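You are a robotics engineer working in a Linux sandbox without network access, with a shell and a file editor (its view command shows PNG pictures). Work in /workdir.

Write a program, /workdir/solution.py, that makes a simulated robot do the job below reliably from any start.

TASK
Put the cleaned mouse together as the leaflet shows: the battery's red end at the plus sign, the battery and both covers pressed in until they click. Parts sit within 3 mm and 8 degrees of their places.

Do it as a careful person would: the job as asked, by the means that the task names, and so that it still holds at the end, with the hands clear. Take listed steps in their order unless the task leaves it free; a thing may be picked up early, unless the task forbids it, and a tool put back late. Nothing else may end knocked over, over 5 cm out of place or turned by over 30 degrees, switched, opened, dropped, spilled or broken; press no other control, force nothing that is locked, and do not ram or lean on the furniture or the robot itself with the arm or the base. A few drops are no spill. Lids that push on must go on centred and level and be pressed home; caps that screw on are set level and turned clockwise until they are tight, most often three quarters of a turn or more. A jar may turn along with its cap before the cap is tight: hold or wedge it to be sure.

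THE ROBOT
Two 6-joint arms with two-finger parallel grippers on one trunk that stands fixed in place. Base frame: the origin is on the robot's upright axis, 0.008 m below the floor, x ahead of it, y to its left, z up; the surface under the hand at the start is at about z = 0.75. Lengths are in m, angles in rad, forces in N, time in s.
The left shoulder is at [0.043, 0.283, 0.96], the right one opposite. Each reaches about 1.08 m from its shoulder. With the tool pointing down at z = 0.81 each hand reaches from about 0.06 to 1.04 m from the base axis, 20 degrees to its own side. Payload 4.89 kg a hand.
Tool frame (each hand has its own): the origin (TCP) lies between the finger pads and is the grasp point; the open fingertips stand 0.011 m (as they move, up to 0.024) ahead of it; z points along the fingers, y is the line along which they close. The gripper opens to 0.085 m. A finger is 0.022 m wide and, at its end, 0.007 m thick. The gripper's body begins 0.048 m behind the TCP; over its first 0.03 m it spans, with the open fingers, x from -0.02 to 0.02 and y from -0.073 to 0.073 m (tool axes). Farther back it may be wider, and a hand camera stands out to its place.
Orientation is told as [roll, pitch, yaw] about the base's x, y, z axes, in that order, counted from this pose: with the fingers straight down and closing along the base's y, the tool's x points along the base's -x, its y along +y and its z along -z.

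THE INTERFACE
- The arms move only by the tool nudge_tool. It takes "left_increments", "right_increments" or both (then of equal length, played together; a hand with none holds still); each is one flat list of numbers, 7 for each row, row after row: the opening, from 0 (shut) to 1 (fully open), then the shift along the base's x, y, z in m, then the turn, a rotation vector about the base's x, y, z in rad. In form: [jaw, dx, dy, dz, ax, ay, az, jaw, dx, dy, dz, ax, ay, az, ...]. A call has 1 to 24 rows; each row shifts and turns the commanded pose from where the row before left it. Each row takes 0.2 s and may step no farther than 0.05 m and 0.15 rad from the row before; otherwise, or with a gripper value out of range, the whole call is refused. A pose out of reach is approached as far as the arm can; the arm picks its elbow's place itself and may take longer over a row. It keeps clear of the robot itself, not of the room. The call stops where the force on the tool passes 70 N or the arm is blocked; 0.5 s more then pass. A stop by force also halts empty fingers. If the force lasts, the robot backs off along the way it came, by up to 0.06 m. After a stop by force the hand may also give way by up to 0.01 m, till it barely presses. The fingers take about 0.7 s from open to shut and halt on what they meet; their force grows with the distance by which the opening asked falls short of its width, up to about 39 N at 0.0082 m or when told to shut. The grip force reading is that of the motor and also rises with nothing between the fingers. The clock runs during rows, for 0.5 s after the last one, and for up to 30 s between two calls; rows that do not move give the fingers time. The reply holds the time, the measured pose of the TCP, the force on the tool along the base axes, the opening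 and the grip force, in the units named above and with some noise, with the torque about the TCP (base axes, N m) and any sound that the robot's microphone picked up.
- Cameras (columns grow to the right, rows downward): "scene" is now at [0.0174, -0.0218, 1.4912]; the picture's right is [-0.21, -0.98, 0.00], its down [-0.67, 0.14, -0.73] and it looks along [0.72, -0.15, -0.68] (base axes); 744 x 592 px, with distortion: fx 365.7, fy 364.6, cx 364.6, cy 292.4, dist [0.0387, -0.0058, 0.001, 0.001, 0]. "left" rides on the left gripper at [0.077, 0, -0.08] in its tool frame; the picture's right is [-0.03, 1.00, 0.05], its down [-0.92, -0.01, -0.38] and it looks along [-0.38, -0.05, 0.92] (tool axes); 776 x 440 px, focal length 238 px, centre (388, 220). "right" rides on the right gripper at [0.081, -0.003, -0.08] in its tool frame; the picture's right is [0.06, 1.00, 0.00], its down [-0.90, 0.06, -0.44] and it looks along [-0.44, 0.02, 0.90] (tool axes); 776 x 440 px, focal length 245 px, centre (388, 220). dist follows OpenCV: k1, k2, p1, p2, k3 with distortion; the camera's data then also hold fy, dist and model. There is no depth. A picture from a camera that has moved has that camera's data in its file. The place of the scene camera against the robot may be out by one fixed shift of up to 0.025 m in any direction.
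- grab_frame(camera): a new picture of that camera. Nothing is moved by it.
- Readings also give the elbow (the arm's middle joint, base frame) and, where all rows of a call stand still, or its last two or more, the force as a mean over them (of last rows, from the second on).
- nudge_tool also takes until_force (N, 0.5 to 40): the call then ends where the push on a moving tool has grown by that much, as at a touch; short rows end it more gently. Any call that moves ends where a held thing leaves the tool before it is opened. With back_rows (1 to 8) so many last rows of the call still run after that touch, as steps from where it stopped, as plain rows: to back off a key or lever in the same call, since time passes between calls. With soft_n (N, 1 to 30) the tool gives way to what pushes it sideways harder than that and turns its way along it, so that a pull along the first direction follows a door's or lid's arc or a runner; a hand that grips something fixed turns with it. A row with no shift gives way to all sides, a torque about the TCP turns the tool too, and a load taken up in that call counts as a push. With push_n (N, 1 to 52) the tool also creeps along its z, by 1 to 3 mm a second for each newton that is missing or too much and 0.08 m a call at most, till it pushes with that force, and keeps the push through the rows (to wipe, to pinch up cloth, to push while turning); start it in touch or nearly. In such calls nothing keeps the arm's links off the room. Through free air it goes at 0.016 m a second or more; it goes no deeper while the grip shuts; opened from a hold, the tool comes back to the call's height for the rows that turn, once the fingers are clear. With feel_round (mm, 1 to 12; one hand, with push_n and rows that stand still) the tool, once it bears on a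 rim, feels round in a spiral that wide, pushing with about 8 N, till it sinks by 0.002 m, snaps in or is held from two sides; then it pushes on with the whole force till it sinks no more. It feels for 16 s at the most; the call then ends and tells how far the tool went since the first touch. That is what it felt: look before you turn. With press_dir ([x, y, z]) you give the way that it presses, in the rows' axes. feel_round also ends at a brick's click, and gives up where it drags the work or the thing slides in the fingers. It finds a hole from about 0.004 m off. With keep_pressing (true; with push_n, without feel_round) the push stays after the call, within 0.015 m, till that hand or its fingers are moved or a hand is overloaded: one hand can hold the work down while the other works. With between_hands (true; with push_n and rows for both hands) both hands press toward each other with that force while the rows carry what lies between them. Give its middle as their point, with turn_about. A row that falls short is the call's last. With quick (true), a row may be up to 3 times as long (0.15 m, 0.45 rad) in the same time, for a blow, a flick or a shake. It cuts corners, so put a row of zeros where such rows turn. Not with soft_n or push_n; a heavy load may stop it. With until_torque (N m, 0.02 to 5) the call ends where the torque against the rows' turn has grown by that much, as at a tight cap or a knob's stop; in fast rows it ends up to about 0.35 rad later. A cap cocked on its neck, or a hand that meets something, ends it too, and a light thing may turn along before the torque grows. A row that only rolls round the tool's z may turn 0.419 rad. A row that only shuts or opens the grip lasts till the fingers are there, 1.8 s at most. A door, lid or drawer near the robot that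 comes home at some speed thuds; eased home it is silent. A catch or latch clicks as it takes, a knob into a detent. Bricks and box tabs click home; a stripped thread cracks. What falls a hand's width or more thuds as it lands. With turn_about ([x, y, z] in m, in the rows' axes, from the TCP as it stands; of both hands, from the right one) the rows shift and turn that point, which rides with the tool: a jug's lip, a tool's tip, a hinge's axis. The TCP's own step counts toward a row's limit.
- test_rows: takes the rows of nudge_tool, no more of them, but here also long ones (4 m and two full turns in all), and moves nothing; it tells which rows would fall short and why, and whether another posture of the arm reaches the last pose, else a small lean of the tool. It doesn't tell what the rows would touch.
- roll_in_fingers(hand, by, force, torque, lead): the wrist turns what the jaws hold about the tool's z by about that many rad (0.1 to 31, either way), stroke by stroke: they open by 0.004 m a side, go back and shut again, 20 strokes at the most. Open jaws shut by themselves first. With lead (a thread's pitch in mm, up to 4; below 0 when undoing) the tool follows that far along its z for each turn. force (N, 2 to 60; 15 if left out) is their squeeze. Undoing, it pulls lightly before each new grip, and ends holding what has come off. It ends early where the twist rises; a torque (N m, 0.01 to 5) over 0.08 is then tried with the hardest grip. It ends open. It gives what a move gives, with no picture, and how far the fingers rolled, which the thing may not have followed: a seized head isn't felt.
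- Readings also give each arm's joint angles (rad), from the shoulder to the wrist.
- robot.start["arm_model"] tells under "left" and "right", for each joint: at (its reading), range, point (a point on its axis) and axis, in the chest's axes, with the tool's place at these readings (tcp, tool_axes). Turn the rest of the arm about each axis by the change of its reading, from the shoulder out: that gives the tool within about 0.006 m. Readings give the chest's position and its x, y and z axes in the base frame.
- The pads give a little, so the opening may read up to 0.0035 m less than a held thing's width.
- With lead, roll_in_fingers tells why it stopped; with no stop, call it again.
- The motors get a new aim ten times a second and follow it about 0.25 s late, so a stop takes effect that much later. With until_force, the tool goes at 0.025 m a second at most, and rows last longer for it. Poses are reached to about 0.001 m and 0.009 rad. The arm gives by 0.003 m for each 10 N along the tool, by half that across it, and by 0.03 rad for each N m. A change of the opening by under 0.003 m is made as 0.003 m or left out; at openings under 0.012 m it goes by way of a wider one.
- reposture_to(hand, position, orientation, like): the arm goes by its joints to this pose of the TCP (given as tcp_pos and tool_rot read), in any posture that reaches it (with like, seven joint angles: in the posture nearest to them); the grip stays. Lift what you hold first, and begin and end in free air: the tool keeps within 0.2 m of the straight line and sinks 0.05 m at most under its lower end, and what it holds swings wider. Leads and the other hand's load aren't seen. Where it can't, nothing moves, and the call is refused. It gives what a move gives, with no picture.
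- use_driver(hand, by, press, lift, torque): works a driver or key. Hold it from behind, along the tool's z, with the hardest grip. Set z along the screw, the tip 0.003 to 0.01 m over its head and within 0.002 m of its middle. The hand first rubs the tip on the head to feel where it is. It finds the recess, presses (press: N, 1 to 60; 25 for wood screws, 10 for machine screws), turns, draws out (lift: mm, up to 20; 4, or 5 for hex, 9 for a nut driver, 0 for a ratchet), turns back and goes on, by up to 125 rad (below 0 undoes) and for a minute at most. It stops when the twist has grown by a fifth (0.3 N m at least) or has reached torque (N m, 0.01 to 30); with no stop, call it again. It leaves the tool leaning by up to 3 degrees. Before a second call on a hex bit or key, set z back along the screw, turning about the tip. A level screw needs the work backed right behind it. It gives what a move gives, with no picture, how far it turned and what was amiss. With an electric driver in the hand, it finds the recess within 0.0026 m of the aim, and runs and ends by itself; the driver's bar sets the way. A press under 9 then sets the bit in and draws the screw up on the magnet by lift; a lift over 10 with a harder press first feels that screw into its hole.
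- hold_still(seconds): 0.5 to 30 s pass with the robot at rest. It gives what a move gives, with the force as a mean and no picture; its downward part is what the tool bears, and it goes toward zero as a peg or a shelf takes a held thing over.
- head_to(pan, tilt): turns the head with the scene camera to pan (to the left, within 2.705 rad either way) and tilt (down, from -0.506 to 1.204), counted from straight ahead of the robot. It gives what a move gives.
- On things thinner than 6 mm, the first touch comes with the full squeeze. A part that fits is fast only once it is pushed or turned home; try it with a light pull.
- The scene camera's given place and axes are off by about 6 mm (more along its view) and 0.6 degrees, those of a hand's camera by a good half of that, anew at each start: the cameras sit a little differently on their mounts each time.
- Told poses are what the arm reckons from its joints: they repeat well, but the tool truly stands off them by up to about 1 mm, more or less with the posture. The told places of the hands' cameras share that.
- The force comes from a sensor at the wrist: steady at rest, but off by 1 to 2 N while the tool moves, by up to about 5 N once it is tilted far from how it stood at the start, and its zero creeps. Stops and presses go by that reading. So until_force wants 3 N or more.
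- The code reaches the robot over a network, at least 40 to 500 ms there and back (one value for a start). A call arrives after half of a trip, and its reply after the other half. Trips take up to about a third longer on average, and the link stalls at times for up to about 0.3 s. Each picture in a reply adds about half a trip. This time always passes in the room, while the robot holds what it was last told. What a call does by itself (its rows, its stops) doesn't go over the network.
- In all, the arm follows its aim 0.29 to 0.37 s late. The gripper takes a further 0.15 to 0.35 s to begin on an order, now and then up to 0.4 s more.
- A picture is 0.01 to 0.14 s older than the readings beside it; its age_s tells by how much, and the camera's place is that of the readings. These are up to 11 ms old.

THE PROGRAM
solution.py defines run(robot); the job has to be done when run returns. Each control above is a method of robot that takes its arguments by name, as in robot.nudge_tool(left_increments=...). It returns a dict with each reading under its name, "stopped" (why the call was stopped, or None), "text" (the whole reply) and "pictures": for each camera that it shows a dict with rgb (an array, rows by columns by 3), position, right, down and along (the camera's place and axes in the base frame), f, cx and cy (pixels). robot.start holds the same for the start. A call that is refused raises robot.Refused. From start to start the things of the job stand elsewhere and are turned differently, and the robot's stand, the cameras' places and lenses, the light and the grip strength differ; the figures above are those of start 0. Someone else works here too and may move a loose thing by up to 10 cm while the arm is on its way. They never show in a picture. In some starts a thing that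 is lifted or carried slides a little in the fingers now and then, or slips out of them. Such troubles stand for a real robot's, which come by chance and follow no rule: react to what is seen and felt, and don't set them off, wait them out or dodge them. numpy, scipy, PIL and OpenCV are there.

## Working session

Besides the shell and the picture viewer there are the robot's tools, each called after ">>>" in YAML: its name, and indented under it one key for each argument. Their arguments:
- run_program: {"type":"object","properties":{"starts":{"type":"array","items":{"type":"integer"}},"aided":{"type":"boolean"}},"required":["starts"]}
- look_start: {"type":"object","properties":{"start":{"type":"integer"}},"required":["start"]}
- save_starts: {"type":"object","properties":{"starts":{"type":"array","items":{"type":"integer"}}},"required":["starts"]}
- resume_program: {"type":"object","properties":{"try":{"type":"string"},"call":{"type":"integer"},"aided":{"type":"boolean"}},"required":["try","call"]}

Start 0 reads:
time: 0.0
left_tcp_pos: [0.6271, 0.2163, 1.0401]
left_tool_rot: [0.0, 0.0, -0.002]
left_contact_force: [0.0, 0.0, 0.0]
left_torque: [0.0, 0.0, 0.0]
left_finger_gap: 0.0851
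left_gripper_force: 0.1
left_joint angles: [0.12, 0.251, 0.0, 1.552, 1.803, 1.571, 0.12]
left_elbow: [0.164, 0.4, 1.3721]
right_tcp_pos: [0.623, -0.4051, 1.0416]
right_tool_rot: [0.0, 0.0, -0.002]
right_contact_force: [0.0, 0.0, 0.0]
right_torque: [0.0, 0.0, 0.0]
right_finger_gap: 0.0851
right_gripper_force: 0.0
right_joint angles: [-0.213, 0.159, 0.0, 1.66, 1.819, 1.571, -0.213]
right_elbow: [0.127, -0.4271, 1.38]
chest position: [0.0, -0.0, 0.96]
chest axes: [[1.0, -0.0005, 0.0], [0.0005, 1.0, 0.0], [0.0, 0.0, 1.0]]
head pan, tilt: [-0.208, 0.747]
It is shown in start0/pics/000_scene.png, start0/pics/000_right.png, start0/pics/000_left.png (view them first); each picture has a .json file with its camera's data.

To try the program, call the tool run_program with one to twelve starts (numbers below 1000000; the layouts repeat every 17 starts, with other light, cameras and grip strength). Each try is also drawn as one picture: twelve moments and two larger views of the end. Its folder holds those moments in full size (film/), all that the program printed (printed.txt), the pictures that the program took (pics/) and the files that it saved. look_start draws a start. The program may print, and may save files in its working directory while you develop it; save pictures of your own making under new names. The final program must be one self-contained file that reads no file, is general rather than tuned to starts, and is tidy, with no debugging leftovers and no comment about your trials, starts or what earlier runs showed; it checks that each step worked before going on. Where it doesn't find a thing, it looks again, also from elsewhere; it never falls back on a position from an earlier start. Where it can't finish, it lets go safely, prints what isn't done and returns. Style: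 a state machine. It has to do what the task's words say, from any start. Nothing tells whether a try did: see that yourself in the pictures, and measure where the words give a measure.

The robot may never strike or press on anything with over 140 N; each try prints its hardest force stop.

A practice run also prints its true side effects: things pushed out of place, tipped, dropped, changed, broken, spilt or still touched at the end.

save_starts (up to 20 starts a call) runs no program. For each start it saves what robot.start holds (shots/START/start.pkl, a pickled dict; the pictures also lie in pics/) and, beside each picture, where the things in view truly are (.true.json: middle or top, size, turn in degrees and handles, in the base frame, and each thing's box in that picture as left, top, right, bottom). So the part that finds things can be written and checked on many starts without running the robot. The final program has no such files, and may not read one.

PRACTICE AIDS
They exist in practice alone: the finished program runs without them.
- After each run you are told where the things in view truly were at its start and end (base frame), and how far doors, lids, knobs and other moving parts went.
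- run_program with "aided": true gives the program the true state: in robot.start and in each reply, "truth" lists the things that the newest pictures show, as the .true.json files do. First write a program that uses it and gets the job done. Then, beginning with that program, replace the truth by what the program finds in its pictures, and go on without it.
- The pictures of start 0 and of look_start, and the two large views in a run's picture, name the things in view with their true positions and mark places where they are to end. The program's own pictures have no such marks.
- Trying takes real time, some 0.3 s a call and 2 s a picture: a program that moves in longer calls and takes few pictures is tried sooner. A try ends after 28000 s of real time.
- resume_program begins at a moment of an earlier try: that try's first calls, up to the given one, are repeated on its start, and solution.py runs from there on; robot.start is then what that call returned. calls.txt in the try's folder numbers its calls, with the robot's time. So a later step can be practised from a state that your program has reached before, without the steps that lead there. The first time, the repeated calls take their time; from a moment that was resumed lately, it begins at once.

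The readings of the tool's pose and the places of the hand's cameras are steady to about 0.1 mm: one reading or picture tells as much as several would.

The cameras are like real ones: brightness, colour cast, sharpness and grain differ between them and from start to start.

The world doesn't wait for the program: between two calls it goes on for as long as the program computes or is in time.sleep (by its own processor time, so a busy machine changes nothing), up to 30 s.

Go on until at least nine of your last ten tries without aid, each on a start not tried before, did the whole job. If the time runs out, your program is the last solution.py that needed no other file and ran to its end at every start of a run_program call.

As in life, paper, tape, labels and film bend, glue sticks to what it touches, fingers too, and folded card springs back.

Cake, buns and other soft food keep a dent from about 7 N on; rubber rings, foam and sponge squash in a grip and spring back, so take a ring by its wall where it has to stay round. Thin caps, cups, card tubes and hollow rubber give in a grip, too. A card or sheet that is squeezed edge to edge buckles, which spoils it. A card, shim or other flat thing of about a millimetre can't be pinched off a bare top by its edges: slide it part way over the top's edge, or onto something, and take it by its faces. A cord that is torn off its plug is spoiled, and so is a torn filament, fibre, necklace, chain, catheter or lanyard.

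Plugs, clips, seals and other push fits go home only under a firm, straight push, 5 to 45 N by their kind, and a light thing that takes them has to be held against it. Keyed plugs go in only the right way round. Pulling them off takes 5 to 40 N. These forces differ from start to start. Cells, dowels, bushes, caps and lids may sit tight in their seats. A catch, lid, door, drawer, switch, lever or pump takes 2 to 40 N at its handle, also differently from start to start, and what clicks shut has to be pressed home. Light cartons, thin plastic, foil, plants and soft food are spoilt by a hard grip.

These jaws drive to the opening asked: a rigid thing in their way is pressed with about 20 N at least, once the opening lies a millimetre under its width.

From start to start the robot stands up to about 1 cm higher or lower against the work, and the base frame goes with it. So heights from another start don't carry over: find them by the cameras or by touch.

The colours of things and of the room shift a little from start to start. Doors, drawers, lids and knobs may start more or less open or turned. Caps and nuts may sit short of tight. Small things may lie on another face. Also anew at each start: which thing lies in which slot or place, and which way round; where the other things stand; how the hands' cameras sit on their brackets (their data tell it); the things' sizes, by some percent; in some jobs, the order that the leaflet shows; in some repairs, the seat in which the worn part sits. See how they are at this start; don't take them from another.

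```bash
cd /workdir && ls -laR . | head -50 && cat start0/pics/*.json && nproc && python3 -c "import cv2, numpy, scipy; print(cv2.__version__, numpy.__version__, scipy.__version__)"
```

```text
.:
total 16
drwxr-xr-x  4 agent agent 4096 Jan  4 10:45 .
drwxr-xr-x 22 root  root  4096 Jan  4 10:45 ..
drwxr-xr-x  2 agent agent 4096 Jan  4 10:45 pics
drwxr-xr-x  3 agent agent 4096 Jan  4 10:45 start0

./pics:
total 8
drwxr-xr-x 2 agent agent 4096 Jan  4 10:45 .
drwxr-xr-x 4 agent agent 4096 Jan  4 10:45 ..

./start0:
total 12
drwxr-xr-x 3 agent agent 4096 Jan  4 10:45 .
drwxr-xr-x 4 agent agent 4096 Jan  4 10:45 ..
drwxr-xr-x 2 agent agent 4096 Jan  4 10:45 pics

./start0/pics:
total 1456
drwxr-xr-x 2 agent agent   4096 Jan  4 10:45 .
drwxr-xr-x 3 agent agent   4096 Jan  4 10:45 ..
-rw-r--r-- 1 agent agent    199 Jan  1  1970 000_left.json
-rw-r--r-- 1 agent agent 373414 Jan  1  1970 000_left.png
-rw-r--r-- 1 agent agent    199 Jan  1  1970 000_right.json
-rw-r--r-- 1 agent agent 467646 Jan  1  1970 000_right.png
-rw-r--r-- 1 agent agent    276 Jan  1  1970 000_scene.json
-rw-r--r-- 1 agent agent 620277 Jan  1  1970 000_scene.png
{"position": [0.5498, 0.2161, 1.1202], "right": [0.0345, 0.9983, -0.0476], "down": [0.9242, -0.0138, 0.3818], "along": [0.3805, -0.0571, -0.923], "f": 238.1, "cx": 388.0, "cy": 220.0, "age_s": 0.087}{"position": [0.5429, -0.4075, 1.1228], "right": [-0.0612, 0.9981, -0.006], "down": [0.8975, 0.0577, 0.4372], "along": [0.4368, 0.0213, -0.8994], "f": 245.1, "cx": 388.0, "cy": 220.0, "age_s": 0.108}{"position": [0.0174, -0.0218, 1.4912], "right": [-0.2064, -0.9785, 0.0], "down": [-0.6652, 0.1403, -0.7334], "along": [0.7176, -0.1514, -0.6798], "f": 365.7, "cx": 364.6, "cy": 292.4, "fy": 364.6, "dist": [0.0387, -0.0058, 0.001, 0.001, 0], "model": "radial",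 "age_s": 0.094}2
4.12.0 2.3.5 1.16.1
```

View /workdir/start0/pics/000_scene.png

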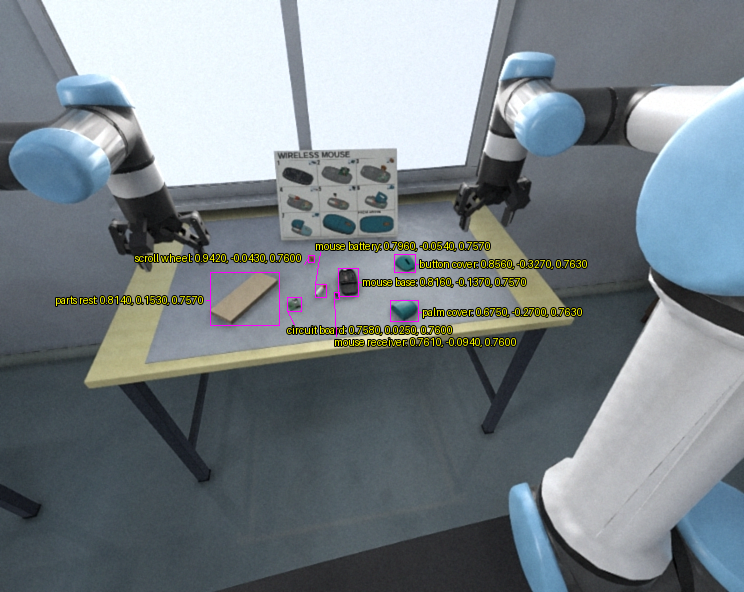

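View /workdir/start0/pics/000_right.png

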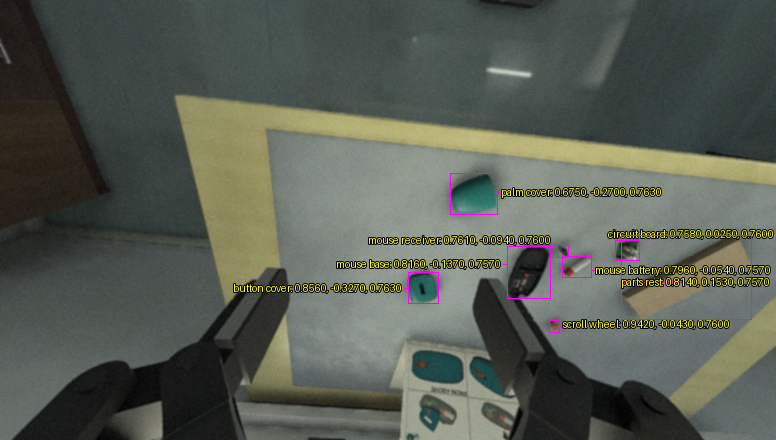

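View /workdir/start0/pics/000_left.png

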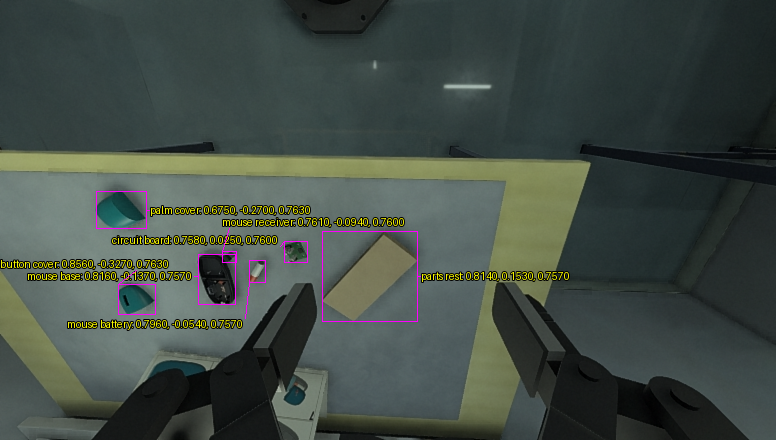

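>>> save_starts:
  starts: [0,1,2,3,4,5,6,7,8,9,10,11,12,13,14,15,16]

```text
shots/0: start.pkl, pics/000_scene.true.json, pics/000_right.true.json, pics/000_left.true.json
shots/1: start.pkl, pics/000_scene.true.json, pics/000_right.true.json, pics/000_left.true.json
shots/2: start.pkl, pics/000_scene.true.json, pics/000_right.true.json, pics/000_left.true.json
shots/3: start.pkl, pics/000_scene.true.json, pics/000_right.true.json, pics/000_left.true.json
shots/4: start.pkl, pics/000_scene.true.json, pics/000_right.true.json, pics/000_left.true.json
shots/5: start.pkl, pics/000_scene.true.json, pics/000_right.true.json, pics/000_left.true.json
shots/6: start.pkl, pics/000_scene.true.json, pics/000_right.true.json, pics/000_left.true.json
shots/7: start.pkl, pics/000_scene.true.json, pics/000_right.true.json, pics/000_left.true.json
shots/8: start.pkl, pics/000_scene.true.json, pics/000_right.true.json, pics/000_left.true.json
shots/9: start.pkl, pics/000_scene.true.json, pics/000_right.true.json, pics/000_left.true.json
shots/10: start.pkl, pics/000_scene.true.json, pics/000_right.true.json, pics/000_left.true.json
shots/11: start.pkl, pics/000_scene.true.json, pics/000_right.true.json, pics/000_left.true.json
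shots/12: start.pkl, pics/000_scene.true.json, pics/000_right.true.json, pics/000_left.true.json
shots/13: start.pkl, pics/000_scene.true.json, pics/000_right.true.json, pics/000_left.true.json
shots/14: start.pkl, pics/000_scene.true.json, pics/000_right.true.json, pics/000_left.true.json
shots/15: start.pkl, pics/000_scene.true.json, pics/000_right.true.json, pics/000_left.true.json
shots/16: start.pkl, pics/000_scene.true.json, pics/000_right.true.json, pics/000_left.true.json
```

```bash
cd /workdir && ls shots/0 shots/0/pics && cat shots/0/pics/000_scene.true.json && python3 -c "
import pickle
s=pickle.load(open('shots/0/start.pkl','rb'))
for k,v in s.items():
    if k!='pictures': print(k,':',v)
for k,v in s['pictures'].items():
    print(k,{a:(b if a!='rgb' else b.shape) for a,b in v.items()})
"
```

```text
shots/0:
pics
start.pkl

shots/0/pics:
000_left.json
000_left.png
000_left.true.json
000_right.json
000_right.png
000_right.true.json
000_scene.json
000_scene.png
000_scene.true.json
{"time_s": 0.0, "things": [{"name": "mouse base", "centre": [0.816, -0.137, 0.757], "size": [0.11, 0.055, 0.014], "yaw": 177.0, "tilt": 0, "foot_top_z": [0.75, 0.764], "box": [338, 268, 358, 296]}, {"name": "circuit board", "centre": [0.758, 0.025, 0.76], "size": [0.032, 0.034, 0.02], "yaw": -76.0, "tilt": 0, "foot_top_z": [0.75, 0.77], "box": [287, 297, 301, 311]}, {"name": "scroll wheel", "centre": [0.942, -0.043, 0.76], "size": [0.021, 0.018, 0.021], "yaw": -154.0, "tilt": 0, "foot_top_z": [0.75, 0.771], "box": [308, 255, 314, 262]}, {"name": "mouse receiver", "centre": [0.761, -0.094, 0.76], "size": [0.014, 0.006, 0.019], "yaw": -150.0, "tilt": 0, "foot_top_z": [0.75, 0.769], "box": [334, 292, 339, 299]}, {"name": "mouse battery", "centre": [0.796, -0.054, 0.757], "size": [0.047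, 0.013, 0.013], "yaw": -36.0, "tilt": 0, "foot_top_z": [0.75, 0.763], "box": [315, 284, 326, 297]}, {"name": "button cover", "centre": [0.856, -0.327, 0.763], "size": [0.049, 0.055, 0.025], "yaw": -161.0, "tilt": 0, "foot_top_z": [0.75, 0.775], "box": [394, 254, 415, 272]}, {"name": "palm cover", "centre": [0.675, -0.27, 0.763], "size": [0.06, 0.055, 0.026], "yaw": 112.0, "tilt": 0, "foot_top_z": [0.75, 0.776], "box": [390, 300, 418, 321]}, {"name": "parts rest", "centre": [0.814, 0.153, 0.757], "size": [0.185, 0.076, 0.015], "yaw": -42.0, "tilt": 180, "foot_top_z": [0.75, 0.765], "box": [210, 272, 279, 325]}]}stopped : None
text : time: 0.0
left_tcp_pos: [0.6271, 0.2163, 1.0401]
left_tool_rot: [0.0, 0.0, -0.002]
left_contact_force: [0.0, 0.0, 0.0]
left_torque: [0.0, 0.0, 0.0]
left_finger_gap: 0.0851
left_gripper_force: 0.1
left_joint angles: [0.12, 0.251, 0.0, 1.552, 1.803, 1.571, 0.12]
left_elbow: [0.164, 0.4, 1.3721]
right_tcp_pos: [0.623, -0.4051, 1.0416]
right_tool_rot: [0.0, 0.0, -0.002]
right_contact_force: [0.0, 0.0, 0.0]
right_torque: [0.0, 0.0, 0.0]
right_finger_gap: 0.0851
right_gripper_force: 0.0
right_joint angles: [-0.213, 0.159, 0.0, 1.66, 1.819, 1.571, -0.213]
right_elbow: [0.127, -0.4271, 1.38]
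chest position: [0.0, -0.0, 0.96]
chest axes: [[1.0, -0.0005, 0.0], [0.0005, 1.0, 0.0], [0.0, 0.0, 1.0]]
head pan, tilt: [-0.208, 0.747]
time : 0.0
left_tcp_pos : [0.6271, 0.2163, 1.0401]
left_tool_rot : [0.0, 0.0, -0.002]
left_contact_force : [0.0, 0.0, 0.0]
left_torque : [0.0, 0.0, 0.0]
left_finger_gap : 0.0851
left_gripper_force : 0.1
left_joint angles : [0.12, 0.251, 0.0, 1.552, 1.803, 1.571, 0.12]
left_elbow : [0.164, 0.4, 1.3721]
right_tcp_pos : [0.623, -0.4051, 1.0416]
right_tool_rot : [0.0, 0.0, -0.002]
right_contact_force : [0.0, 0.0, 0.0]
right_torque : [0.0, 0.0, 0.0]
right_finger_gap : 0.0851
right_gripper_force : 0.0
right_joint angles : [-0.213, 0.159, 0.0, 1.66, 1.819, 1.571, -0.213]
right_elbow : [0.127, -0.4271, 1.38]
chest position : [0.0, -0.0, 0.96]
chest axes : [[1.0, -0.0005, 0.0], [0.0005, 1.0, 0.0], [0.0, 0.0, 1.0]]
head pan, tilt : [-0.208, 0.747]
arm_model : {'left': {'at': [0.12025, 0.25098, 0.0, 1.5509, 1.8024, 1.57115, 0.11973], 'range': [[-2.96706, 2.96706], [-1.65806, 1.95477], [0.0, 0.0], [0.03491, 2.86234], [-1.15192, 4.76475], [-2.96706, 2.96706], [-3.05433, 3.05433]], 'point': [[0.06, 0.42, 0.0], [0.0435, 0.283, 0.0], [0.0435, 0.283, 0.0], [0.1639, 0.4004, 0.4117], [0.5428, 0.3546, 0.3219], [0.5275, 0.2286, 0.3219], [0.6269, 0.2166, 0.222]], 'axis': [[0.0, 0.0, -1.0], [0.1199, 0.9928, 0.0], [0.0, 0.0, 0.0], [0.1199, 0.9928, 0.0], [-0.1199, -0.9928, 0.0], [0.9928, -0.1199, 0.0006], [-0.0007, -0.0003, 1.0]], 'slides': [False, False, False, False, False, False, False], 'tcp': [0.627, 0.2166, 0.0799], 'tool_axes': [[-1.0, 0.0005, -0.0007], [0.0005, 1.0, 0.0003], [0.0007, 0.0003, -1.0]]}, 'right': {'at': [-0.2131, 0.15865, 0.0, 1.65963, 1.81846, 1.57062, -0.21258], 'range': [[-2.96706, 2.96706], [-1.65806, 1.95477], [0.0, 0.0], [0.03491, 2.86234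], [-1.15192, 4.76475], [-2.96706, 2.96706], [-3.05433, 3.05433]], 'point': [[0.06, -0.42, 0.0], [0.0892, -0.2851, 0.0], [0.0892, -0.2851, 0.0], [0.1271, -0.4274, 0.4197], [0.4986, -0.5077, 0.3236], [0.5255, -0.3836, 0.3236], [0.6232, -0.4047, 0.2236]], 'axis': [[0.0, 0.0, 1.0], [0.2115, 0.9774, 0.0], [0.0, 0.0, 0.0], [0.2115, 0.9774, 0.0], [-0.2115, -0.9774, 0.0], [-0.9774, 0.2115, -0.0001], [0.0002, 0.0002, -1.0]], 'slides': [False, False, False, False, False, False, False], 'tcp': [0.6232, -0.4047, 0.0816], 'tool_axes': [[-1.0, 0.0006, -0.0002], [0.0006, 1.0, 0.0002], [0.0002, 0.0002, -1.0]]}}
scene {'position': array([ 0.0174, -0.0218,  1.4912]), 'right': array([-0.2064, -0.9785,  0.    ]), 'down': array([-0.6652,  0.1403, -0.7334]), 'along': array([ 0.7176, -0.1514, -0.6798]), 'f': 365.7, 'cx': 364.6, 'cy': 292.4, 'fy': 364.6, 'dist': array([ 0.0387, -0.0058,  0.001 ,  0.001 ,  0.    ]), 'model': 'radial', 'age_s': 0.094, 'rgb': (592, 744, 3)}
right {'position': array([ 0.5429, -0.4075,  1.1228]), 'right': array([-0.0612,  0.9981, -0.006 ]), 'down': array([0.8975, 0.0577, 0.4372]), 'along': array([ 0.4368,  0.0213, -0.8994]), 'f': 245.1, 'cx': 388.0, 'cy': 220.0, 'age_s': 0.108, 'rgb': (440, 776, 3)}
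left {'position': array([0.5498, 0.2161, 1.1202]), 'right': array([ 0.0345,  0.9983, -0.0476]), 'down': array([ 0.9242, -0.0138,  0.3818]), 'along': array([ 0.3805, -0.0571, -0.923 ]), 'f': 238.1, 'cx': 388.0, 'cy': 220.0, 'age_s': 0.087, 'rgb': (440, 776, 3)}
```

```bash
cd /workdir && mkdir -p dev view && python3 -c "
import pickle, json, numpy as np
for i in range(17):
    s=pickle.load(open(f'shots/{i}/start.pkl','rb'))
    print('---',i,s['left_tcp_pos'],s['right_tcp_pos'],s['left_tool_rot'],s['right_tool_rot'],s['head pan, tilt'], s['chest position'])
    T={}
    for c in ['scene','left','right']:
        for t in json.load(open(f'shots/{i}/pics/000_{c}.true.json'))['things']:
            T[t['name']]=t
    for n,t in T.items():
        print('   ',n.ljust(16),t['centre'],t['size'],t['yaw'],t['tilt'],t['foot_top_z'],{k:v for k,v in t.items() if k not in ('name','centre','size','yaw','tilt','foot_top_z','box')})
"
python3 -c "
import pickle, numpy as np, cv2
ims=[]
for i in range(17):
    s=pickle.load(open(f'shots/{i}/start.pkl','rb'))
    im=s['pictures']['scene']['rgb']
    print(i,[(k,v['rgb'].shape,v['f']) for k,v in s['pictures'].items()])
    ims.append(cv2.resize(im,(744,592))[120:420,120:620])
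ims.append(ims[0]*0)
cv2.imwrite('view/all.png',np.vstack([np.hstack(ims[r*3:r*3+3]) for r in range(6)])[...,::-1])
"
```

```text
--- 0 [0.6271, 0.2163, 1.0401] [0.623, -0.4051, 1.0416] [0.0, 0.0, -0.002] [0.0, 0.0, -0.002] [-0.208, 0.747] [0.0, -0.0, 0.96]
    mouse base       [0.816, -0.137, 0.757] [0.11, 0.055, 0.014] 177.0 0 [0.75, 0.764] {}
    circuit board    [0.758, 0.025, 0.76] [0.032, 0.034, 0.02] -76.0 0 [0.75, 0.77] {}
    scroll wheel     [0.942, -0.043, 0.76] [0.021, 0.018, 0.021] -154.0 0 [0.75, 0.771] {}
    mouse receiver   [0.761, -0.094, 0.76] [0.014, 0.006, 0.019] -150.0 0 [0.75, 0.769] {}
    mouse battery    [0.796, -0.054, 0.757] [0.047, 0.013, 0.013] -36.0 0 [0.75, 0.763] {}
    button cover     [0.856, -0.327, 0.763] [0.049, 0.055, 0.025] -161.0 0 [0.75, 0.775] {}
    palm cover       [0.675, -0.27, 0.763] [0.06, 0.055, 0.026] 112.0 0 [0.75, 0.776] {}
    parts rest       [0.814, 0.153, 0.757] [0.185, 0.076, 0.015] -42.0 180 [0.75, 0.765] {}
--- 1 [0.569, 0.4344, 0.972] [0.5528, -0.094, 1.0211] [0.0, 0.0, 0.0] [0.0, 0.0, -0.002] [0.3, 0.777] [0.0001, 0.0001, 0.9603]
    mouse base       [0.876, 0.162, 0.742] [0.117, 0.059, 0.015] 31.0 0 [0.734, 0.749] {}
    circuit board    [0.735, 0.556, 0.745] [0.034, 0.036, 0.021] 137.0 0 [0.734, 0.756] {}
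    scroll wheel     [0.644, 0.385, 0.745] [0.022, 0.019, 0.022] 14.0 0 [0.734, 0.756] {}
    mouse receiver   [0.954, 0.447, 0.745] [0.015, 0.007, 0.021] -9.0 0 [0.734, 0.755] {}
    mouse battery    [0.785, 0.288, 0.741] [0.051, 0.014, 0.014] 68.0 0 [0.734, 0.748] {}
    button cover     [0.845, -0.105, 0.748] [0.052, 0.059, 0.027] 109.0 0 [0.734, 0.761] {}
    palm cover       [0.731, -0.083, 0.748] [0.064, 0.059, 0.028] 162.0 0 [0.734, 0.762] {}
    parts rest       [0.759, 0.391, 0.742] [0.198, 0.081, 0.016] 74.0 180 [0.734, 0.75] {}
--- 2 [0.5576, 0.0608, 1.0713] [0.4989, -0.4575, 1.0701] [0.0, 0.0, 0.0] [0.0, -0.002, 0.0] [-0.229, 0.696] [-0.0, -0.0, 0.9601]
    mouse base       [0.859, -0.245, 0.752] [0.117, 0.058, 0.015] -172.0 0 [0.745, 0.76] {}
    circuit board    [0.933, 0.088, 0.756] [0.034, 0.036, 0.021] 133.0 0 [0.745, 0.766] {}
    scroll wheel     [0.88, -0.08, 0.756] [0.022, 0.019, 0.022] -20.0 0 [0.745, 0.767] {}
    mouse receiver   [0.745, -0.123, 0.755] [0.015, 0.007, 0.021] -137.0 0 [0.745, 0.766] {}
    mouse battery    [0.901, -0.152, 0.752] [0.05, 0.014, 0.014] -57.0 0 [0.745, 0.759] {}
    button cover     [0.923, -0.531, 0.759] [0.052, 0.058, 0.027] -17.0 0 [0.745, 0.772] {}
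    palm cover       [0.757, -0.38, 0.759] [0.064, 0.058, 0.028] -85.0 0 [0.745, 0.773] {}
    parts rest       [0.831, 0.111, 0.753] [0.198, 0.081, 0.016] -102.0 0 [0.745, 0.761] {}
--- 3 [0.4999, 0.3278, 0.9778] [0.5389, -0.1546, 1.036] [0.0, 0.0, -0.002] [0.0, 0.0, -0.002] [0.204, 0.55] [-0.0001, 0.0, 0.96]
    mouse base       [0.74, 0.116, 0.745] [0.124, 0.062, 0.016] 41.0 0 [0.737, 0.753] {}
    circuit board    [0.743, 0.449, 0.763] [0.036, 0.039, 0.023] -25.0 42 [0.737, 0.788] {}
    scroll wheel     [0.859, 0.141, 0.749] [0.024, 0.02, 0.024] -43.0 0 [0.737, 0.761] {}
    mouse receiver   [0.894, 0.086, 0.748] [0.015, 0.007, 0.022] -132.0 0 [0.737, 0.759] {}
    mouse battery    [0.737, 0.307, 0.757] [0.054, 0.015, 0.015] -123.0 31 [0.736, 0.777] {}
    button cover     [0.774, -0.093, 0.752] [0.055, 0.062, 0.029] -133.0 0 [0.737, 0.766] {}
    palm cover       [0.982, -0.234, 0.752] [0.068, 0.062, 0.03] 94.0 0 [0.737, 0.767] {}
    parts rest       [0.748, 0.371, 0.746] [0.21, 0.086, 0.017] -46.0 0 [0.737, 0.755] {}
--- 4 [0.5316, 0.1765, 1.0616] [0.6119, -0.4112, 1.04] [0.0, 0.0, 0.0] [0.002, 0.0, 0.002] [0.051, 0.689] [0.0001, 0.0, 0.9599]
    mouse base       [0.9, -0.166, 0.742] [0.124, 0.062, 0.015] 161.0 0 [0.735, 0.75] {}
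    circuit board    [0.745, 0.218, 0.746] [0.036, 0.038, 0.023] -122.0 0 [0.734, 0.757] {}
    scroll wheel     [0.699, -0.096, 0.746] [0.023, 0.02, 0.023] 55.0 0 [0.734, 0.758] {}
    mouse receiver   [0.865, 0.214, 0.745] [0.015, 0.007, 0.022] -134.0 0 [0.734, 0.756] {}
    mouse battery    [0.733, 0.017, 0.759] [0.053, 0.015, 0.015] 35.0 0 [0.752, 0.766] {}
    button cover     [0.934, -0.347, 0.749] [0.055, 0.062, 0.028] 48.0 0 [0.734, 0.763] {}
    palm cover       [0.669, -0.223, 0.749] [0.068, 0.062, 0.03] -130.0 0 [0.734, 0.764] {}
    parts rest       [0.751, 0.061, 0.743] [0.209, 0.085, 0.017] -71.0 0 [0.734, 0.752] {}
--- 5 [0.6486, 0.288, 1.0577] [0.6483, -0.2858, 0.9886] [0.0, 0.0, 0.0] [0.0, 0.0, 0.0] [0.098, 0.649] [0.0001, 0.0001, 0.96]
    mouse base       [0.675, -0.018, 0.746] [0.108, 0.054, 0.013] -68.0 0 [0.74, 0.753] {}
    circuit board    [0.897, 0.263, 0.75] [0.032, 0.033, 0.02] 52.0 0 [0.74, 0.759] {}
    scroll wheel     [0.805, -0.015, 0.75] [0.02, 0.018, 0.02] -15.0 0 [0.74, 0.76] {}
    mouse receiver   [0.711, 0.076, 0.749] [0.013, 0.006, 0.019] -26.0 0 [0.74, 0.759] {}
    mouse battery    [0.89, -0.043, 0.746] [0.046, 0.013, 0.013] -120.0 0 [0.74, 0.753] {}
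    button cover     [0.808, -0.289, 0.752] [0.048, 0.054, 0.025] 17.0 0 [0.74, 0.764] {}
    palm cover       [0.752, -0.106, 0.753] [0.059, 0.054, 0.026] 43.0 0 [0.74, 0.766] {}
    parts rest       [0.796, 0.173, 0.747] [0.182, 0.074, 0.015] -71.0 0 [0.74, 0.755] {}
--- 6 [0.3825, 0.6331, 1.0065] [0.576, -0.152, 1.0702] [0.0, 0.0, 0.0] [0.0, -0.002, 0.0] [-0.091, 0.738] [0.0, -0.0, 0.9601]
    mouse base       [0.891, 0.082, 0.743] [0.116, 0.058, 0.014] 48.0 0 [0.736, 0.75] {}
    circuit board    [0.819, 0.196, 0.746] [0.034, 0.036, 0.021] 161.0 0 [0.736, 0.757] {}
    scroll wheel     [0.755, 0.101, 0.747] [0.022, 0.019, 0.022] 170.0 0 [0.736, 0.758] {}
    mouse battery    [1.01, 0.331, 0.743] [0.05, 0.014, 0.014] 137.0 21 [0.734, 0.752] {}
    button cover     [0.869, -0.118, 0.749] [0.052, 0.058, 0.027] -38.0 0 [0.736, 0.762] {}
    palm cover       [0.95, -0.282, 0.75] [0.064, 0.058, 0.028] 60.0 0 [0.736, 0.764] {}
--- 7 [0.6114, 0.1528, 0.9995] [0.5751, -0.351, 1.0796] [0.0, -0.001, -0.002] [0.002, -0.004, -0.002] [0.01, 0.771] [-0.0001, -0.0, 0.96]
    mouse base       [0.746, -0.079, 0.747] [0.126, 0.063, 0.016] 147.0 0 [0.739, 0.755] {}
    circuit board    [0.693, 0.216, 0.768] [0.037, 0.039, 0.023] 109.0 0 [0.756, 0.779] {}
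    scroll wheel     [0.77, 0.028, 0.751] [0.024, 0.021, 0.024] -67.0 0 [0.739, 0.763] {}
    mouse receiver   [0.743, 0.094, 0.75] [0.016, 0.007, 0.022] 167.0 0 [0.739, 0.761] {}
    mouse battery    [0.916, 0.114, 0.747] [0.054, 0.015, 0.015] -24.0 0 [0.739, 0.754] {}
    button cover     [0.908, -0.309, 0.754] [0.056, 0.063, 0.029] 57.0 0 [0.739, 0.768] {}
    palm cover       [0.818, -0.205, 0.754] [0.069, 0.063, 0.03] -90.0 0 [0.739, 0.769] {}
    parts rest       [0.656, 0.252, 0.748] [0.212, 0.087, 0.017] -98.0 0 [0.739, 0.756] {}
--- 8 [0.5493, 0.1108, 1.064] [0.5542, -0.3027, 1.001] [0.0, 0.0, 0.002] [0.002, 0.002, 0.0] [-0.063, 0.728] [-0.0001, -0.0001, 0.9601]
    mouse base       [0.758, -0.169, 0.745] [0.112, 0.056, 0.014] -173.0 0 [0.738, 0.752] {}
    circuit board    [0.934, 0.124, 0.764] [0.033, 0.035, 0.021] -160.0 0 [0.753, 0.774] {}
    scroll wheel     [0.701, 0.137, 0.749] [0.021, 0.018, 0.021] 59.0 9 [0.736, 0.761] {}
    mouse receiver   [0.771, -0.036, 0.748] [0.014, 0.006, 0.02] -25.0 0 [0.738, 0.758] {}
    mouse battery    [0.904, -0.08, 0.745] [0.048, 0.014, 0.014] -161.0 0 [0.738, 0.752] {}
    button cover     [0.814, -0.501, 0.751] [0.05, 0.056, 0.026] 57.0 0 [0.738, 0.764] {}
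    palm cover       [0.861, -0.281, 0.752] [0.062, 0.056, 0.027] -137.0 0 [0.738, 0.765] {}
--- 9 [0.568, 0.4074, 1.0188] [0.5915, -0.1448, 1.0634] [0.0, 0.0, 0.0] [0.0, 0.0, 0.0] [0.19, 0.599] [0.0001, 0.0, 0.9601]
    mouse base       [0.775, 0.183, 0.756] [0.117, 0.058, 0.015] -97.0 0 [0.748, 0.763] {}
    circuit board    [0.569, 0.319, 0.758] [0.034, 0.036, 0.021] -106.0 4 [0.746, 0.771] {}
    scroll wheel     [0.877, 0.171, 0.759] [0.022, 0.019, 0.022] -117.0 0 [0.748, 0.77] {}
    mouse receiver   [0.908, 0.254, 0.759] [0.014, 0.007, 0.021] -136.0 0 [0.748, 0.769] {}
    mouse battery    [0.779, 0.259, 0.762] [0.05, 0.014, 0.014] -104.0 17 [0.748, 0.777] {}
    button cover     [0.904, -0.099, 0.762] [0.052, 0.058, 0.027] -121.0 0 [0.748, 0.775] {}
    palm cover       [0.793, -0.085, 0.762] [0.064, 0.058, 0.028] -83.0 0 [0.748, 0.776] {}
    parts rest       [0.676, 0.415, 0.756] [0.197, 0.081, 0.016] -137.0 0 [0.748, 0.764] {}
--- 10 [0.5249, 0.1973, 1.0527] [0.6802, -0.3422, 1.0148] [0.0, 0.0, 0.0] [0.0, 0.0, 0.0] [-0.138, 0.787] [0.0, -0.0, 0.9601]
    mouse base       [0.878, 0.016, 0.748] [0.117, 0.058, 0.015] -40.0 0 [0.74, 0.755] {}
    circuit board    [0.708, 0.196, 0.751] [0.034, 0.036, 0.021] 176.0 0 [0.74, 0.762] {}
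    scroll wheel     [0.809, -0.128, 0.751] [0.022, 0.019, 0.022] -63.0 0 [0.74, 0.763] {}
    mouse receiver   [0.725, -0.087, 0.751] [0.014, 0.007, 0.021] 142.0 0 [0.74, 0.761] {}
    mouse battery    [0.845, 0.059, 0.76] [0.05, 0.014, 0.014] 150.0 2 [0.752, 0.769] {}
    button cover     [0.621, -0.228, 0.754] [0.052, 0.058, 0.027] 132.0 0 [0.74, 0.767] {}
    palm cover       [0.815, -0.349, 0.754] [0.064, 0.058, 0.028] 174.0 0 [0.74, 0.768] {}
    parts rest       [0.841, 0.208, 0.748] [0.197, 0.081, 0.016] -71.0 0 [0.74, 0.757] {}
--- 11 [0.4638, 0.3694, 1.0235] [0.5578, -0.0578, 1.0723] [-0.002, -0.002, 0.003] [0.0, 0.0, 0.0] [0.326, 0.747] [-0.0001, -0.0001, 0.9602]
    mouse base       [0.841, 0.262, 0.752] [0.12, 0.06, 0.015] 157.0 0 [0.745, 0.76] {}
    circuit board    [0.657, 0.258, 0.756] [0.035, 0.037, 0.022] 69.0 0 [0.745, 0.767] {}
    scroll wheel     [0.642, 0.317, 0.756] [0.023, 0.02, 0.023] 86.0 0 [0.745, 0.768] {}
    mouse receiver   [0.757, 0.613, 0.755] [0.015, 0.007, 0.021] -133.0 0 [0.745, 0.766] {}
    mouse battery    [0.85, 0.425, 0.752] [0.052, 0.015, 0.015] -92.0 0 [0.745, 0.759] {}
    button cover     [0.787, 0.152, 0.759] [0.054, 0.06, 0.028] 36.0 0 [0.745, 0.772] {}
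    palm cover       [0.809, -0.008, 0.759] [0.066, 0.06, 0.029] 77.0 0 [0.745, 0.774] {}
    parts rest       [0.701, 0.465, 0.753] [0.203, 0.083, 0.017] -131.0 0 [0.745, 0.761] {}
--- 12 [0.6493, 0.4818, 1.0027] [0.5466, -0.125, 1.0021] [0.0, 0.0, 0.0] [0.0, 0.0, 0.0] [0.25, 0.791] [-0.0001, -0.0002, 0.9602]
    mouse base       [0.898, 0.114, 0.74] [0.11, 0.055, 0.014] -96.0 0 [0.733, 0.746] {}
    circuit board    [0.882, 0.382, 0.743] [0.032, 0.034, 0.02] -157.0 0 [0.733, 0.753] {}
    scroll wheel     [0.883, 0.517, 0.743] [0.021, 0.018, 0.021] 71.0 0 [0.733, 0.753] {}
    mouse receiver   [0.803, 0.169, 0.742] [0.014, 0.006, 0.019] 32.0 0 [0.733, 0.752] {}
    mouse battery    [0.63, 0.337, 0.754] [0.047, 0.013, 0.013] 103.0 0 [0.748, 0.761] {}
    button cover     [0.697, 0.213, 0.745] [0.049, 0.055, 0.025] 132.0 0 [0.733, 0.758] {}
    palm cover       [0.726, -0.039, 0.746] [0.06, 0.055, 0.026] -6.0 0 [0.733, 0.759] {}
    parts rest       [0.636, 0.345, 0.74] [0.185, 0.076, 0.015] -57.0 0 [0.733, 0.748] {}
--- 13 [0.5543, 0.0765, 1.0676] [0.5668, -0.4373, 1.0127] [0.0, 0.0, -0.002] [0.0, 0.0, -0.002] [-0.26, 0.724] [0.0, 0.0001, 0.96]
    mouse base       [0.831, -0.323, 0.754] [0.115, 0.057, 0.014] -115.0 0 [0.747, 0.761] {}
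    circuit board    [0.78, -0.411, 0.757] [0.034, 0.036, 0.021] -20.0 0 [0.747, 0.768] {}
    scroll wheel     [0.993, -0.042, 0.758] [0.022, 0.019, 0.022] -5.0 0 [0.747, 0.769] {}
    mouse receiver   [0.935, -0.259, 0.757] [0.014, 0.007, 0.02] 79.0 0 [0.747, 0.767] {}
    mouse battery    [0.831, -0.005, 0.77] [0.05, 0.014, 0.014] 154.0 0 [0.763, 0.777] {}
    button cover     [0.853, -0.505, 0.76] [0.051, 0.057, 0.026] 60.0 0 [0.747, 0.773] {}
    palm cover       [0.681, -0.422, 0.761] [0.063, 0.057, 0.028] -131.0 0 [0.747, 0.774] {}
    parts rest       [0.826, 0.001, 0.755] [0.194, 0.079, 0.016] -106.0 0 [0.747, 0.763] {}
--- 14 [0.5364, 0.1633, 1.0308] [0.5751, -0.3682, 1.0232] [0.0, 0.0, 0.0] [0.0, 0.0, 0.0] [-0.084, 0.73] [0.0001, 0.0, 0.9599]
    mouse base       [0.849, -0.157, 0.742] [0.118, 0.059, 0.015] -73.0 0 [0.735, 0.75] {}
    circuit board    [0.823, 0.126, 0.746] [0.035, 0.037, 0.022] 85.0 0 [0.735, 0.757] {}
    scroll wheel     [0.846, -0.031, 0.746] [0.022, 0.019, 0.022] 44.0 0 [0.735, 0.757] {}
    mouse receiver   [0.955, 0.271, 0.745] [0.015, 0.007, 0.021] 13.0 0 [0.735, 0.756] {}
    mouse battery    [1.017, 0.067, 0.742] [0.051, 0.014, 0.014] -63.0 0 [0.735, 0.749] {}
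    button cover     [0.928, -0.511, 0.749] [0.053, 0.059, 0.027] 8.0 0 [0.735, 0.762] {}
    palm cover       [0.862, -0.281, 0.749] [0.065, 0.059, 0.028] -42.0 0 [0.735, 0.763] {}
--- 15 [0.6912, 0.2592, 0.9968] [0.6328, -0.2587, 1.0752] [0.0, 0.0, 0.0] [0.0, 0.002, 0.0] [0.332, 0.834] [0.0001, -0.0, 0.96]
    mouse base       [0.729, 0.046, 0.74] [0.121, 0.061, 0.015] 83.0 0 [0.732, 0.748] {}
    circuit board    [0.697, 0.187, 0.743] [0.036, 0.038, 0.022] 33.0 0 [0.732, 0.755] {}
    scroll wheel     [0.827, 0.056, 0.744] [0.023, 0.02, 0.023] 89.0 0 [0.732, 0.755] {}
    mouse receiver   [0.714, 0.385, 0.743] [0.015, 0.007, 0.021] 107.0 0 [0.732, 0.754] {}
    mouse battery    [0.929, 0.101, 0.74] [0.052, 0.015, 0.015] 113.0 0 [0.732, 0.747] {}
    button cover     [0.797, -0.075, 0.746] [0.054, 0.061, 0.028] 80.0 0 [0.732, 0.76] {}
    palm cover       [0.898, -0.165, 0.747] [0.067, 0.061, 0.029] 94.0 0 [0.732, 0.762] {}
    parts rest       [0.85, 0.318, 0.741] [0.205, 0.084, 0.017] -110.0 180 [0.732, 0.749] {}
--- 16 [0.6188, 0.1922, 0.9984] [0.576, -0.2989, 1.0806] [0.0, 0.0, -0.002] [-0.002, 0.002, 0.0] [-0.168, 0.757] [0.0, -0.0002, 0.9601]
    mouse base       [0.725, -0.091, 0.759] [0.123, 0.062, 0.015] 92.0 0 [0.751, 0.766] {}
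    circuit board    [0.972, 0.254, 0.762] [0.036, 0.038, 0.023] 167.0 0 [0.751, 0.773] {}
    scroll wheel     [0.875, -0.119, 0.763] [0.023, 0.02, 0.023] -77.0 0 [0.751, 0.774] {}
    mouse receiver   [0.727, 0.16, 0.762] [0.015, 0.007, 0.022] 164.0 0 [0.751, 0.773] {}
    mouse battery    [0.873, -0.026, 0.758] [0.053, 0.015, 0.015] -102.0 0 [0.751, 0.766] {}
    button cover     [0.685, -0.425, 0.765] [0.055, 0.062, 0.028] -173.0 0 [0.751, 0.779] {}
    palm cover       [0.793, -0.239, 0.766] [0.068, 0.062, 0.03] -55.0 0 [0.751, 0.781] {}
    parts rest       [0.919, 0.155, 0.759] [0.208, 0.085, 0.017] -69.0 0 [0.751, 0.768] {}
0 [('scene', (592, 744, 3), 365.7), ('right', (440, 776, 3), 245.1), ('left', (440, 776, 3), 238.1)]
1 [('scene', (592, 744, 3), 276.9), ('right', (440, 776, 3), 224.7), ('left', (440, 776, 3), 278.8)]
2 [('scene', (592, 744, 3), 282.0), ('right', (440, 776, 3), 254.4), ('left', (440, 776, 3), 248.9)]
3 [('scene', (592, 744, 3), 347.9), ('right', (440, 776, 3), 231.2), ('left', (440, 776, 3), 276.3)]
4 [('scene', (592, 744, 3), 361.0), ('right', (440, 776, 3), 274.7), ('left', (440, 776, 3), 258.2)]
5 [('scene', (592, 744, 3), 392.7), ('right', (440, 776, 3), 266.4), ('left', (440, 776, 3), 277.1)]
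6 [('scene', (592, 744, 3), 283.4), ('right', (440, 776, 3), 238.3), ('left', (440, 776, 3), 223.3)]
7 [('scene', (592, 744, 3), 342.9), ('right', (440, 776, 3), 235.2), ('left', (440, 776, 3), 243.0)]
8 [('scene', (592, 744, 3), 379.8), ('right', (440, 776, 3), 268.3), ('left', (440, 776, 3), 272.4)]
9 [('scene', (592, 744, 3), 332.5), ('right', (440, 776, 3), 221.3), ('left', (440, 776, 3), 245.6)]
10 [('scene', (592, 744, 3), 285.7), ('right', (440, 776, 3), 257.7), ('left', (440, 776, 3), 250.7)]
11 [('scene', (592, 744, 3), 336.7), ('right', (440, 776, 3), 263.1), ('left', (440, 776, 3), 263.7)]
12 [('scene', (592, 744, 3), 327.8), ('right', (440, 776, 3), 236.6), ('left', (440, 776, 3), 246.1)]
13 [('scene', (592, 744, 3), 350.0), ('right', (440, 776, 3), 266.0), ('left', (440, 776, 3), 274.6)]
14 [('scene', (592, 744, 3), 315.1), ('right', (440, 776, 3), 231.4), ('left', (440, 776, 3), 238.5)]
15 [('scene', (592, 744, 3), 343.5), ('right', (440, 776, 3), 258.3), ('left', (440, 776, 3), 241.9)]
16 [('scene', (592, 744, 3), 357.2), ('right', (440, 776, 3), 244.6), ('left', (440, 776, 3), 227.4)]
```

View /workdir/view/all.png

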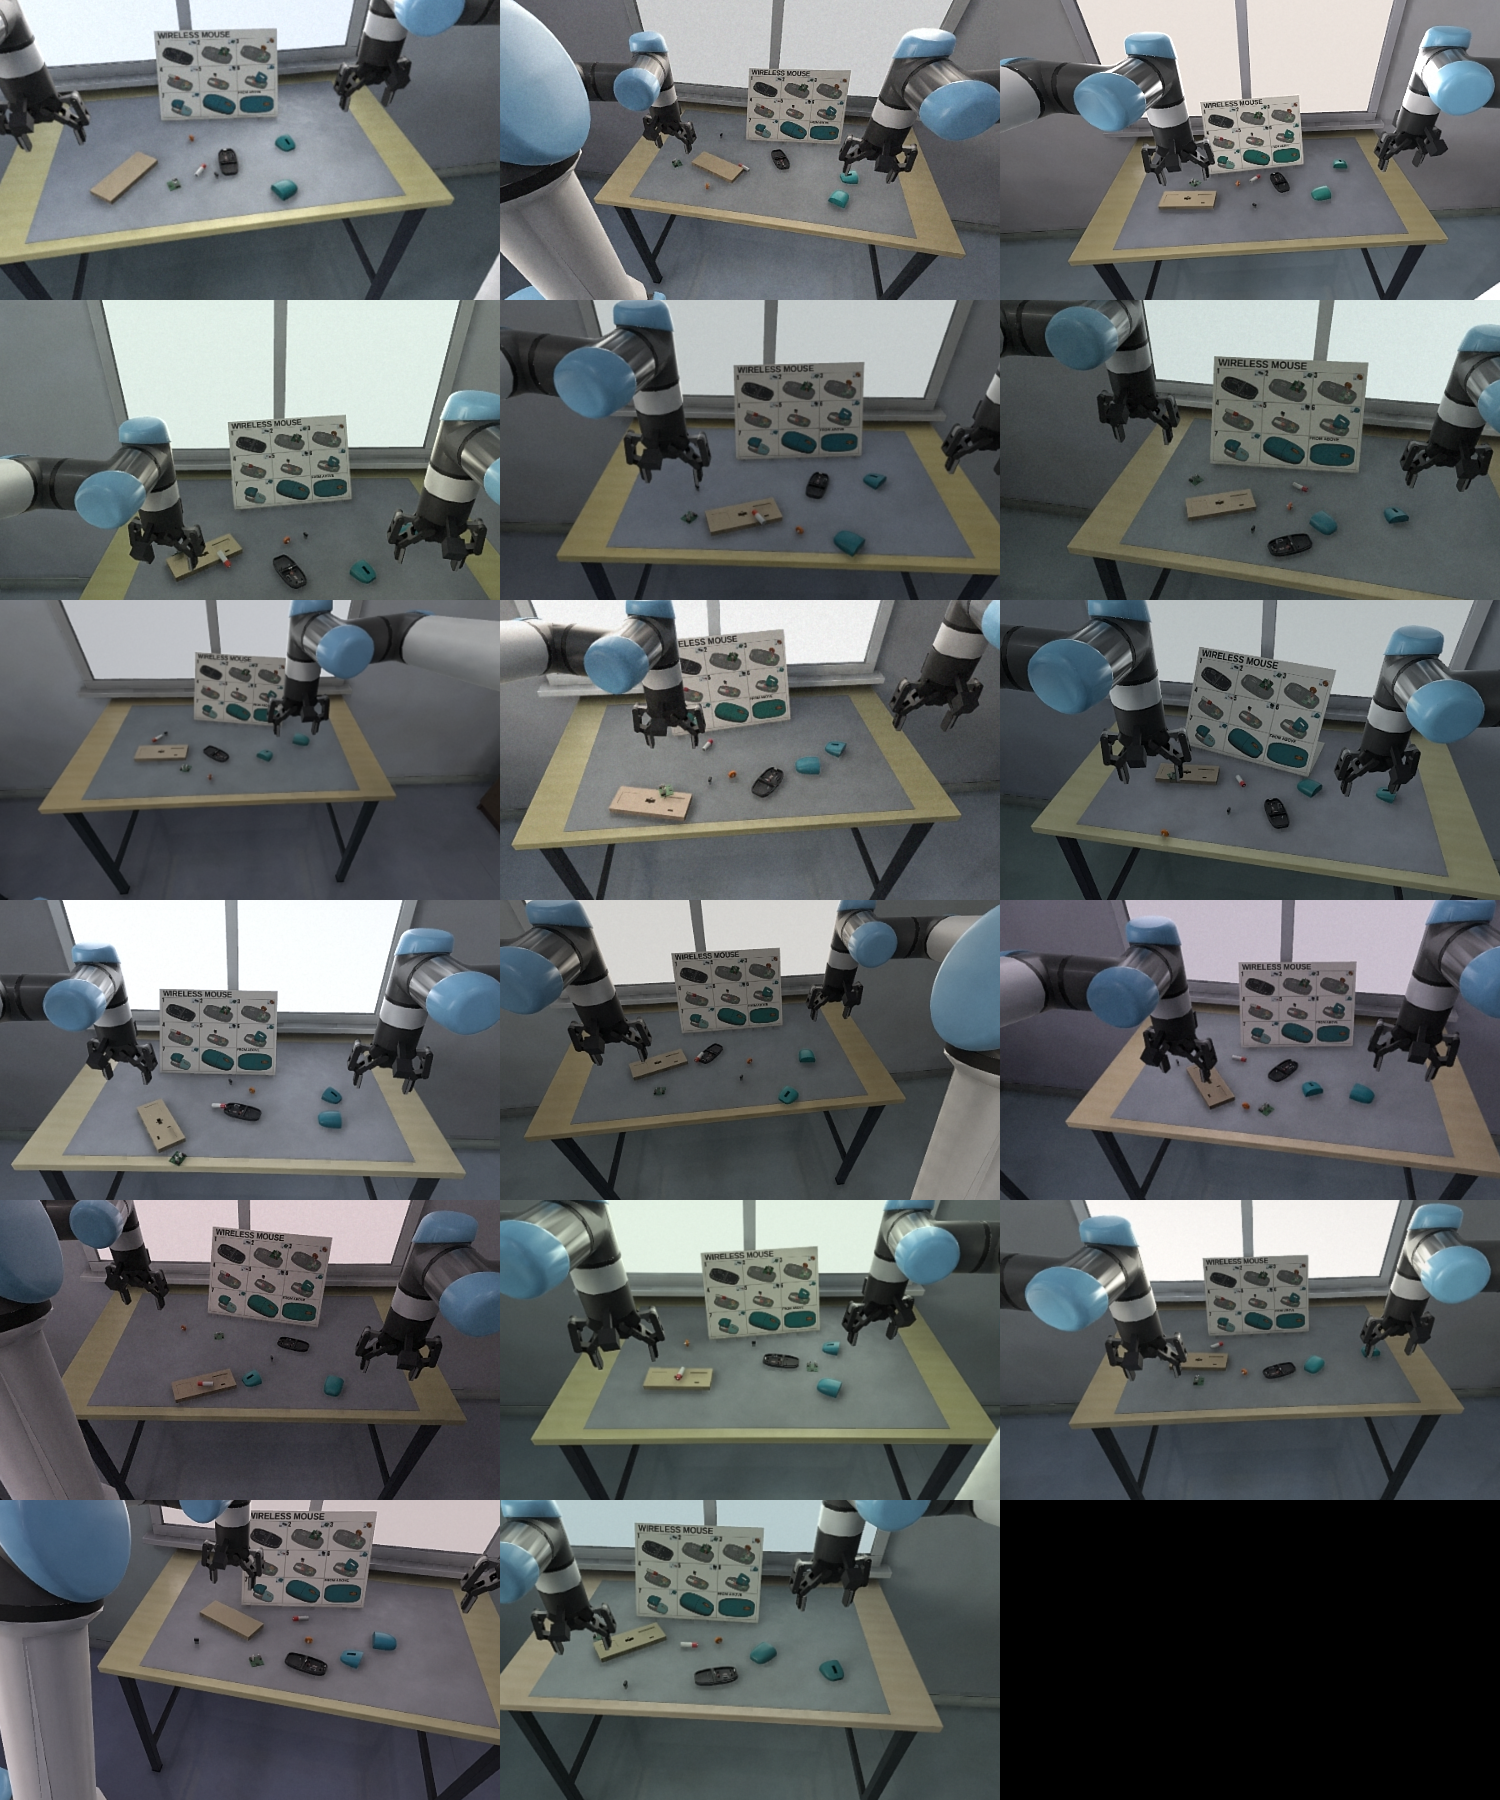

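```bash
cd /workdir && cat > dev/lib0.py <<'EOF'
import numpy as np, pickle, time
from scipy.spatial.transform import Rotation as Rot
R0 = np.diag([-1.0, 1.0, -1.0])
def rpy2R(rpy): return Rot.from_euler('xyz', rpy).as_matrix() @ R0
def R2rpy(R): return Rot.from_matrix(R @ R0.T).as_euler('xyz')
def Rz(a): return Rot.from_rotvec([0,0,a]).as_matrix()
def Ry(a): return Rot.from_rotvec([0,a,0]).as_matrix()
def Rx(a): return Rot.from_rotvec([a,0,0]).as_matrix()
class Bot:
    def __init__(s, robot):
        s.r = robot; s.last = robot.start; s.jaw = {h: min(1.0,robot.start[h+'_finger_gap']/0.085) for h in ('left','right')}; s.log=[]
    def pose(s, h):
        return np.array(s.last[h+'_tcp_pos']), rpy2R(s.last[h+'_tool_rot'])
    def rows(s, h, rows, **kw):
        for i in range(0, len(rows), 24):
            s.last = s.r.nudge_tool(**{h+'_increments': [float(x) for r in rows[i:i+24] for x in r]}, **kw)
            if s.last['stopped']:
                print('stopped', s.last['stopped']); break
        return s.last
    def move(s, h, p, R=None, jaw=None, step=0.04, astep=0.14, **kw):
        p0, Rc = s.pose(h)
        if R is None: R = Rc
        if jaw is not None: s.jaw[h] = jaw
        d = np.array(p) - p0; w = Rot.from_matrix(R @ Rc.T).as_rotvec()
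        n = int(max(1, np.ceil(np.linalg.norm(d)/step), np.ceil(np.linalg.norm(w)/astep)))
        return s.rows(h, [[s.jaw[h], *(d/n), *(w/n)]]*n, **kw)
    def snap(s, h, tag):
        r = s.r.grab_frame(camera=h)
        s.log.append((tag, h, r))
        return r
    def save(s, name='log.pkl'):
        pickle.dump(s.log, open(name,'wb'))
EOF
cat > dev/ex1.py <<'EOF'
def run(robot):
    b = Bot(robot)
    print(robot.start.keys())
    print(robot.start['truth'])
    h='right'
    r=b.move(h,[0.75,-0.14,1.0])
    print(r['text']); print(r.keys(), r['pictures'].keys())
    r=b.move(h,[0.93,-0.14,0.97], Ry(-0.9)@R0)
    print(r['text'])
    r=b.snap(h,'leaflet')
    print(r['text']); print(r.keys(), r['pictures'].keys())
    for y in (-0.03,-0.14,-0.25):
        for z in (1.03,0.95,0.87):
            r=b.move(h,[1.0,y,z], Ry(-0.9)@R0, until_force=None) if False else b.move(h,[1.0,y,z], Ry(-0.9)@R0)
            print(r[h+'_tcp_pos'], r[h+'_tool_rot'], r[h+'_joint angles'])
            b.snap(h,'leaflet')
    b.save()
EOF
cat dev/lib0.py dev/ex1.py > solution.py
```

```text
(no output)
```

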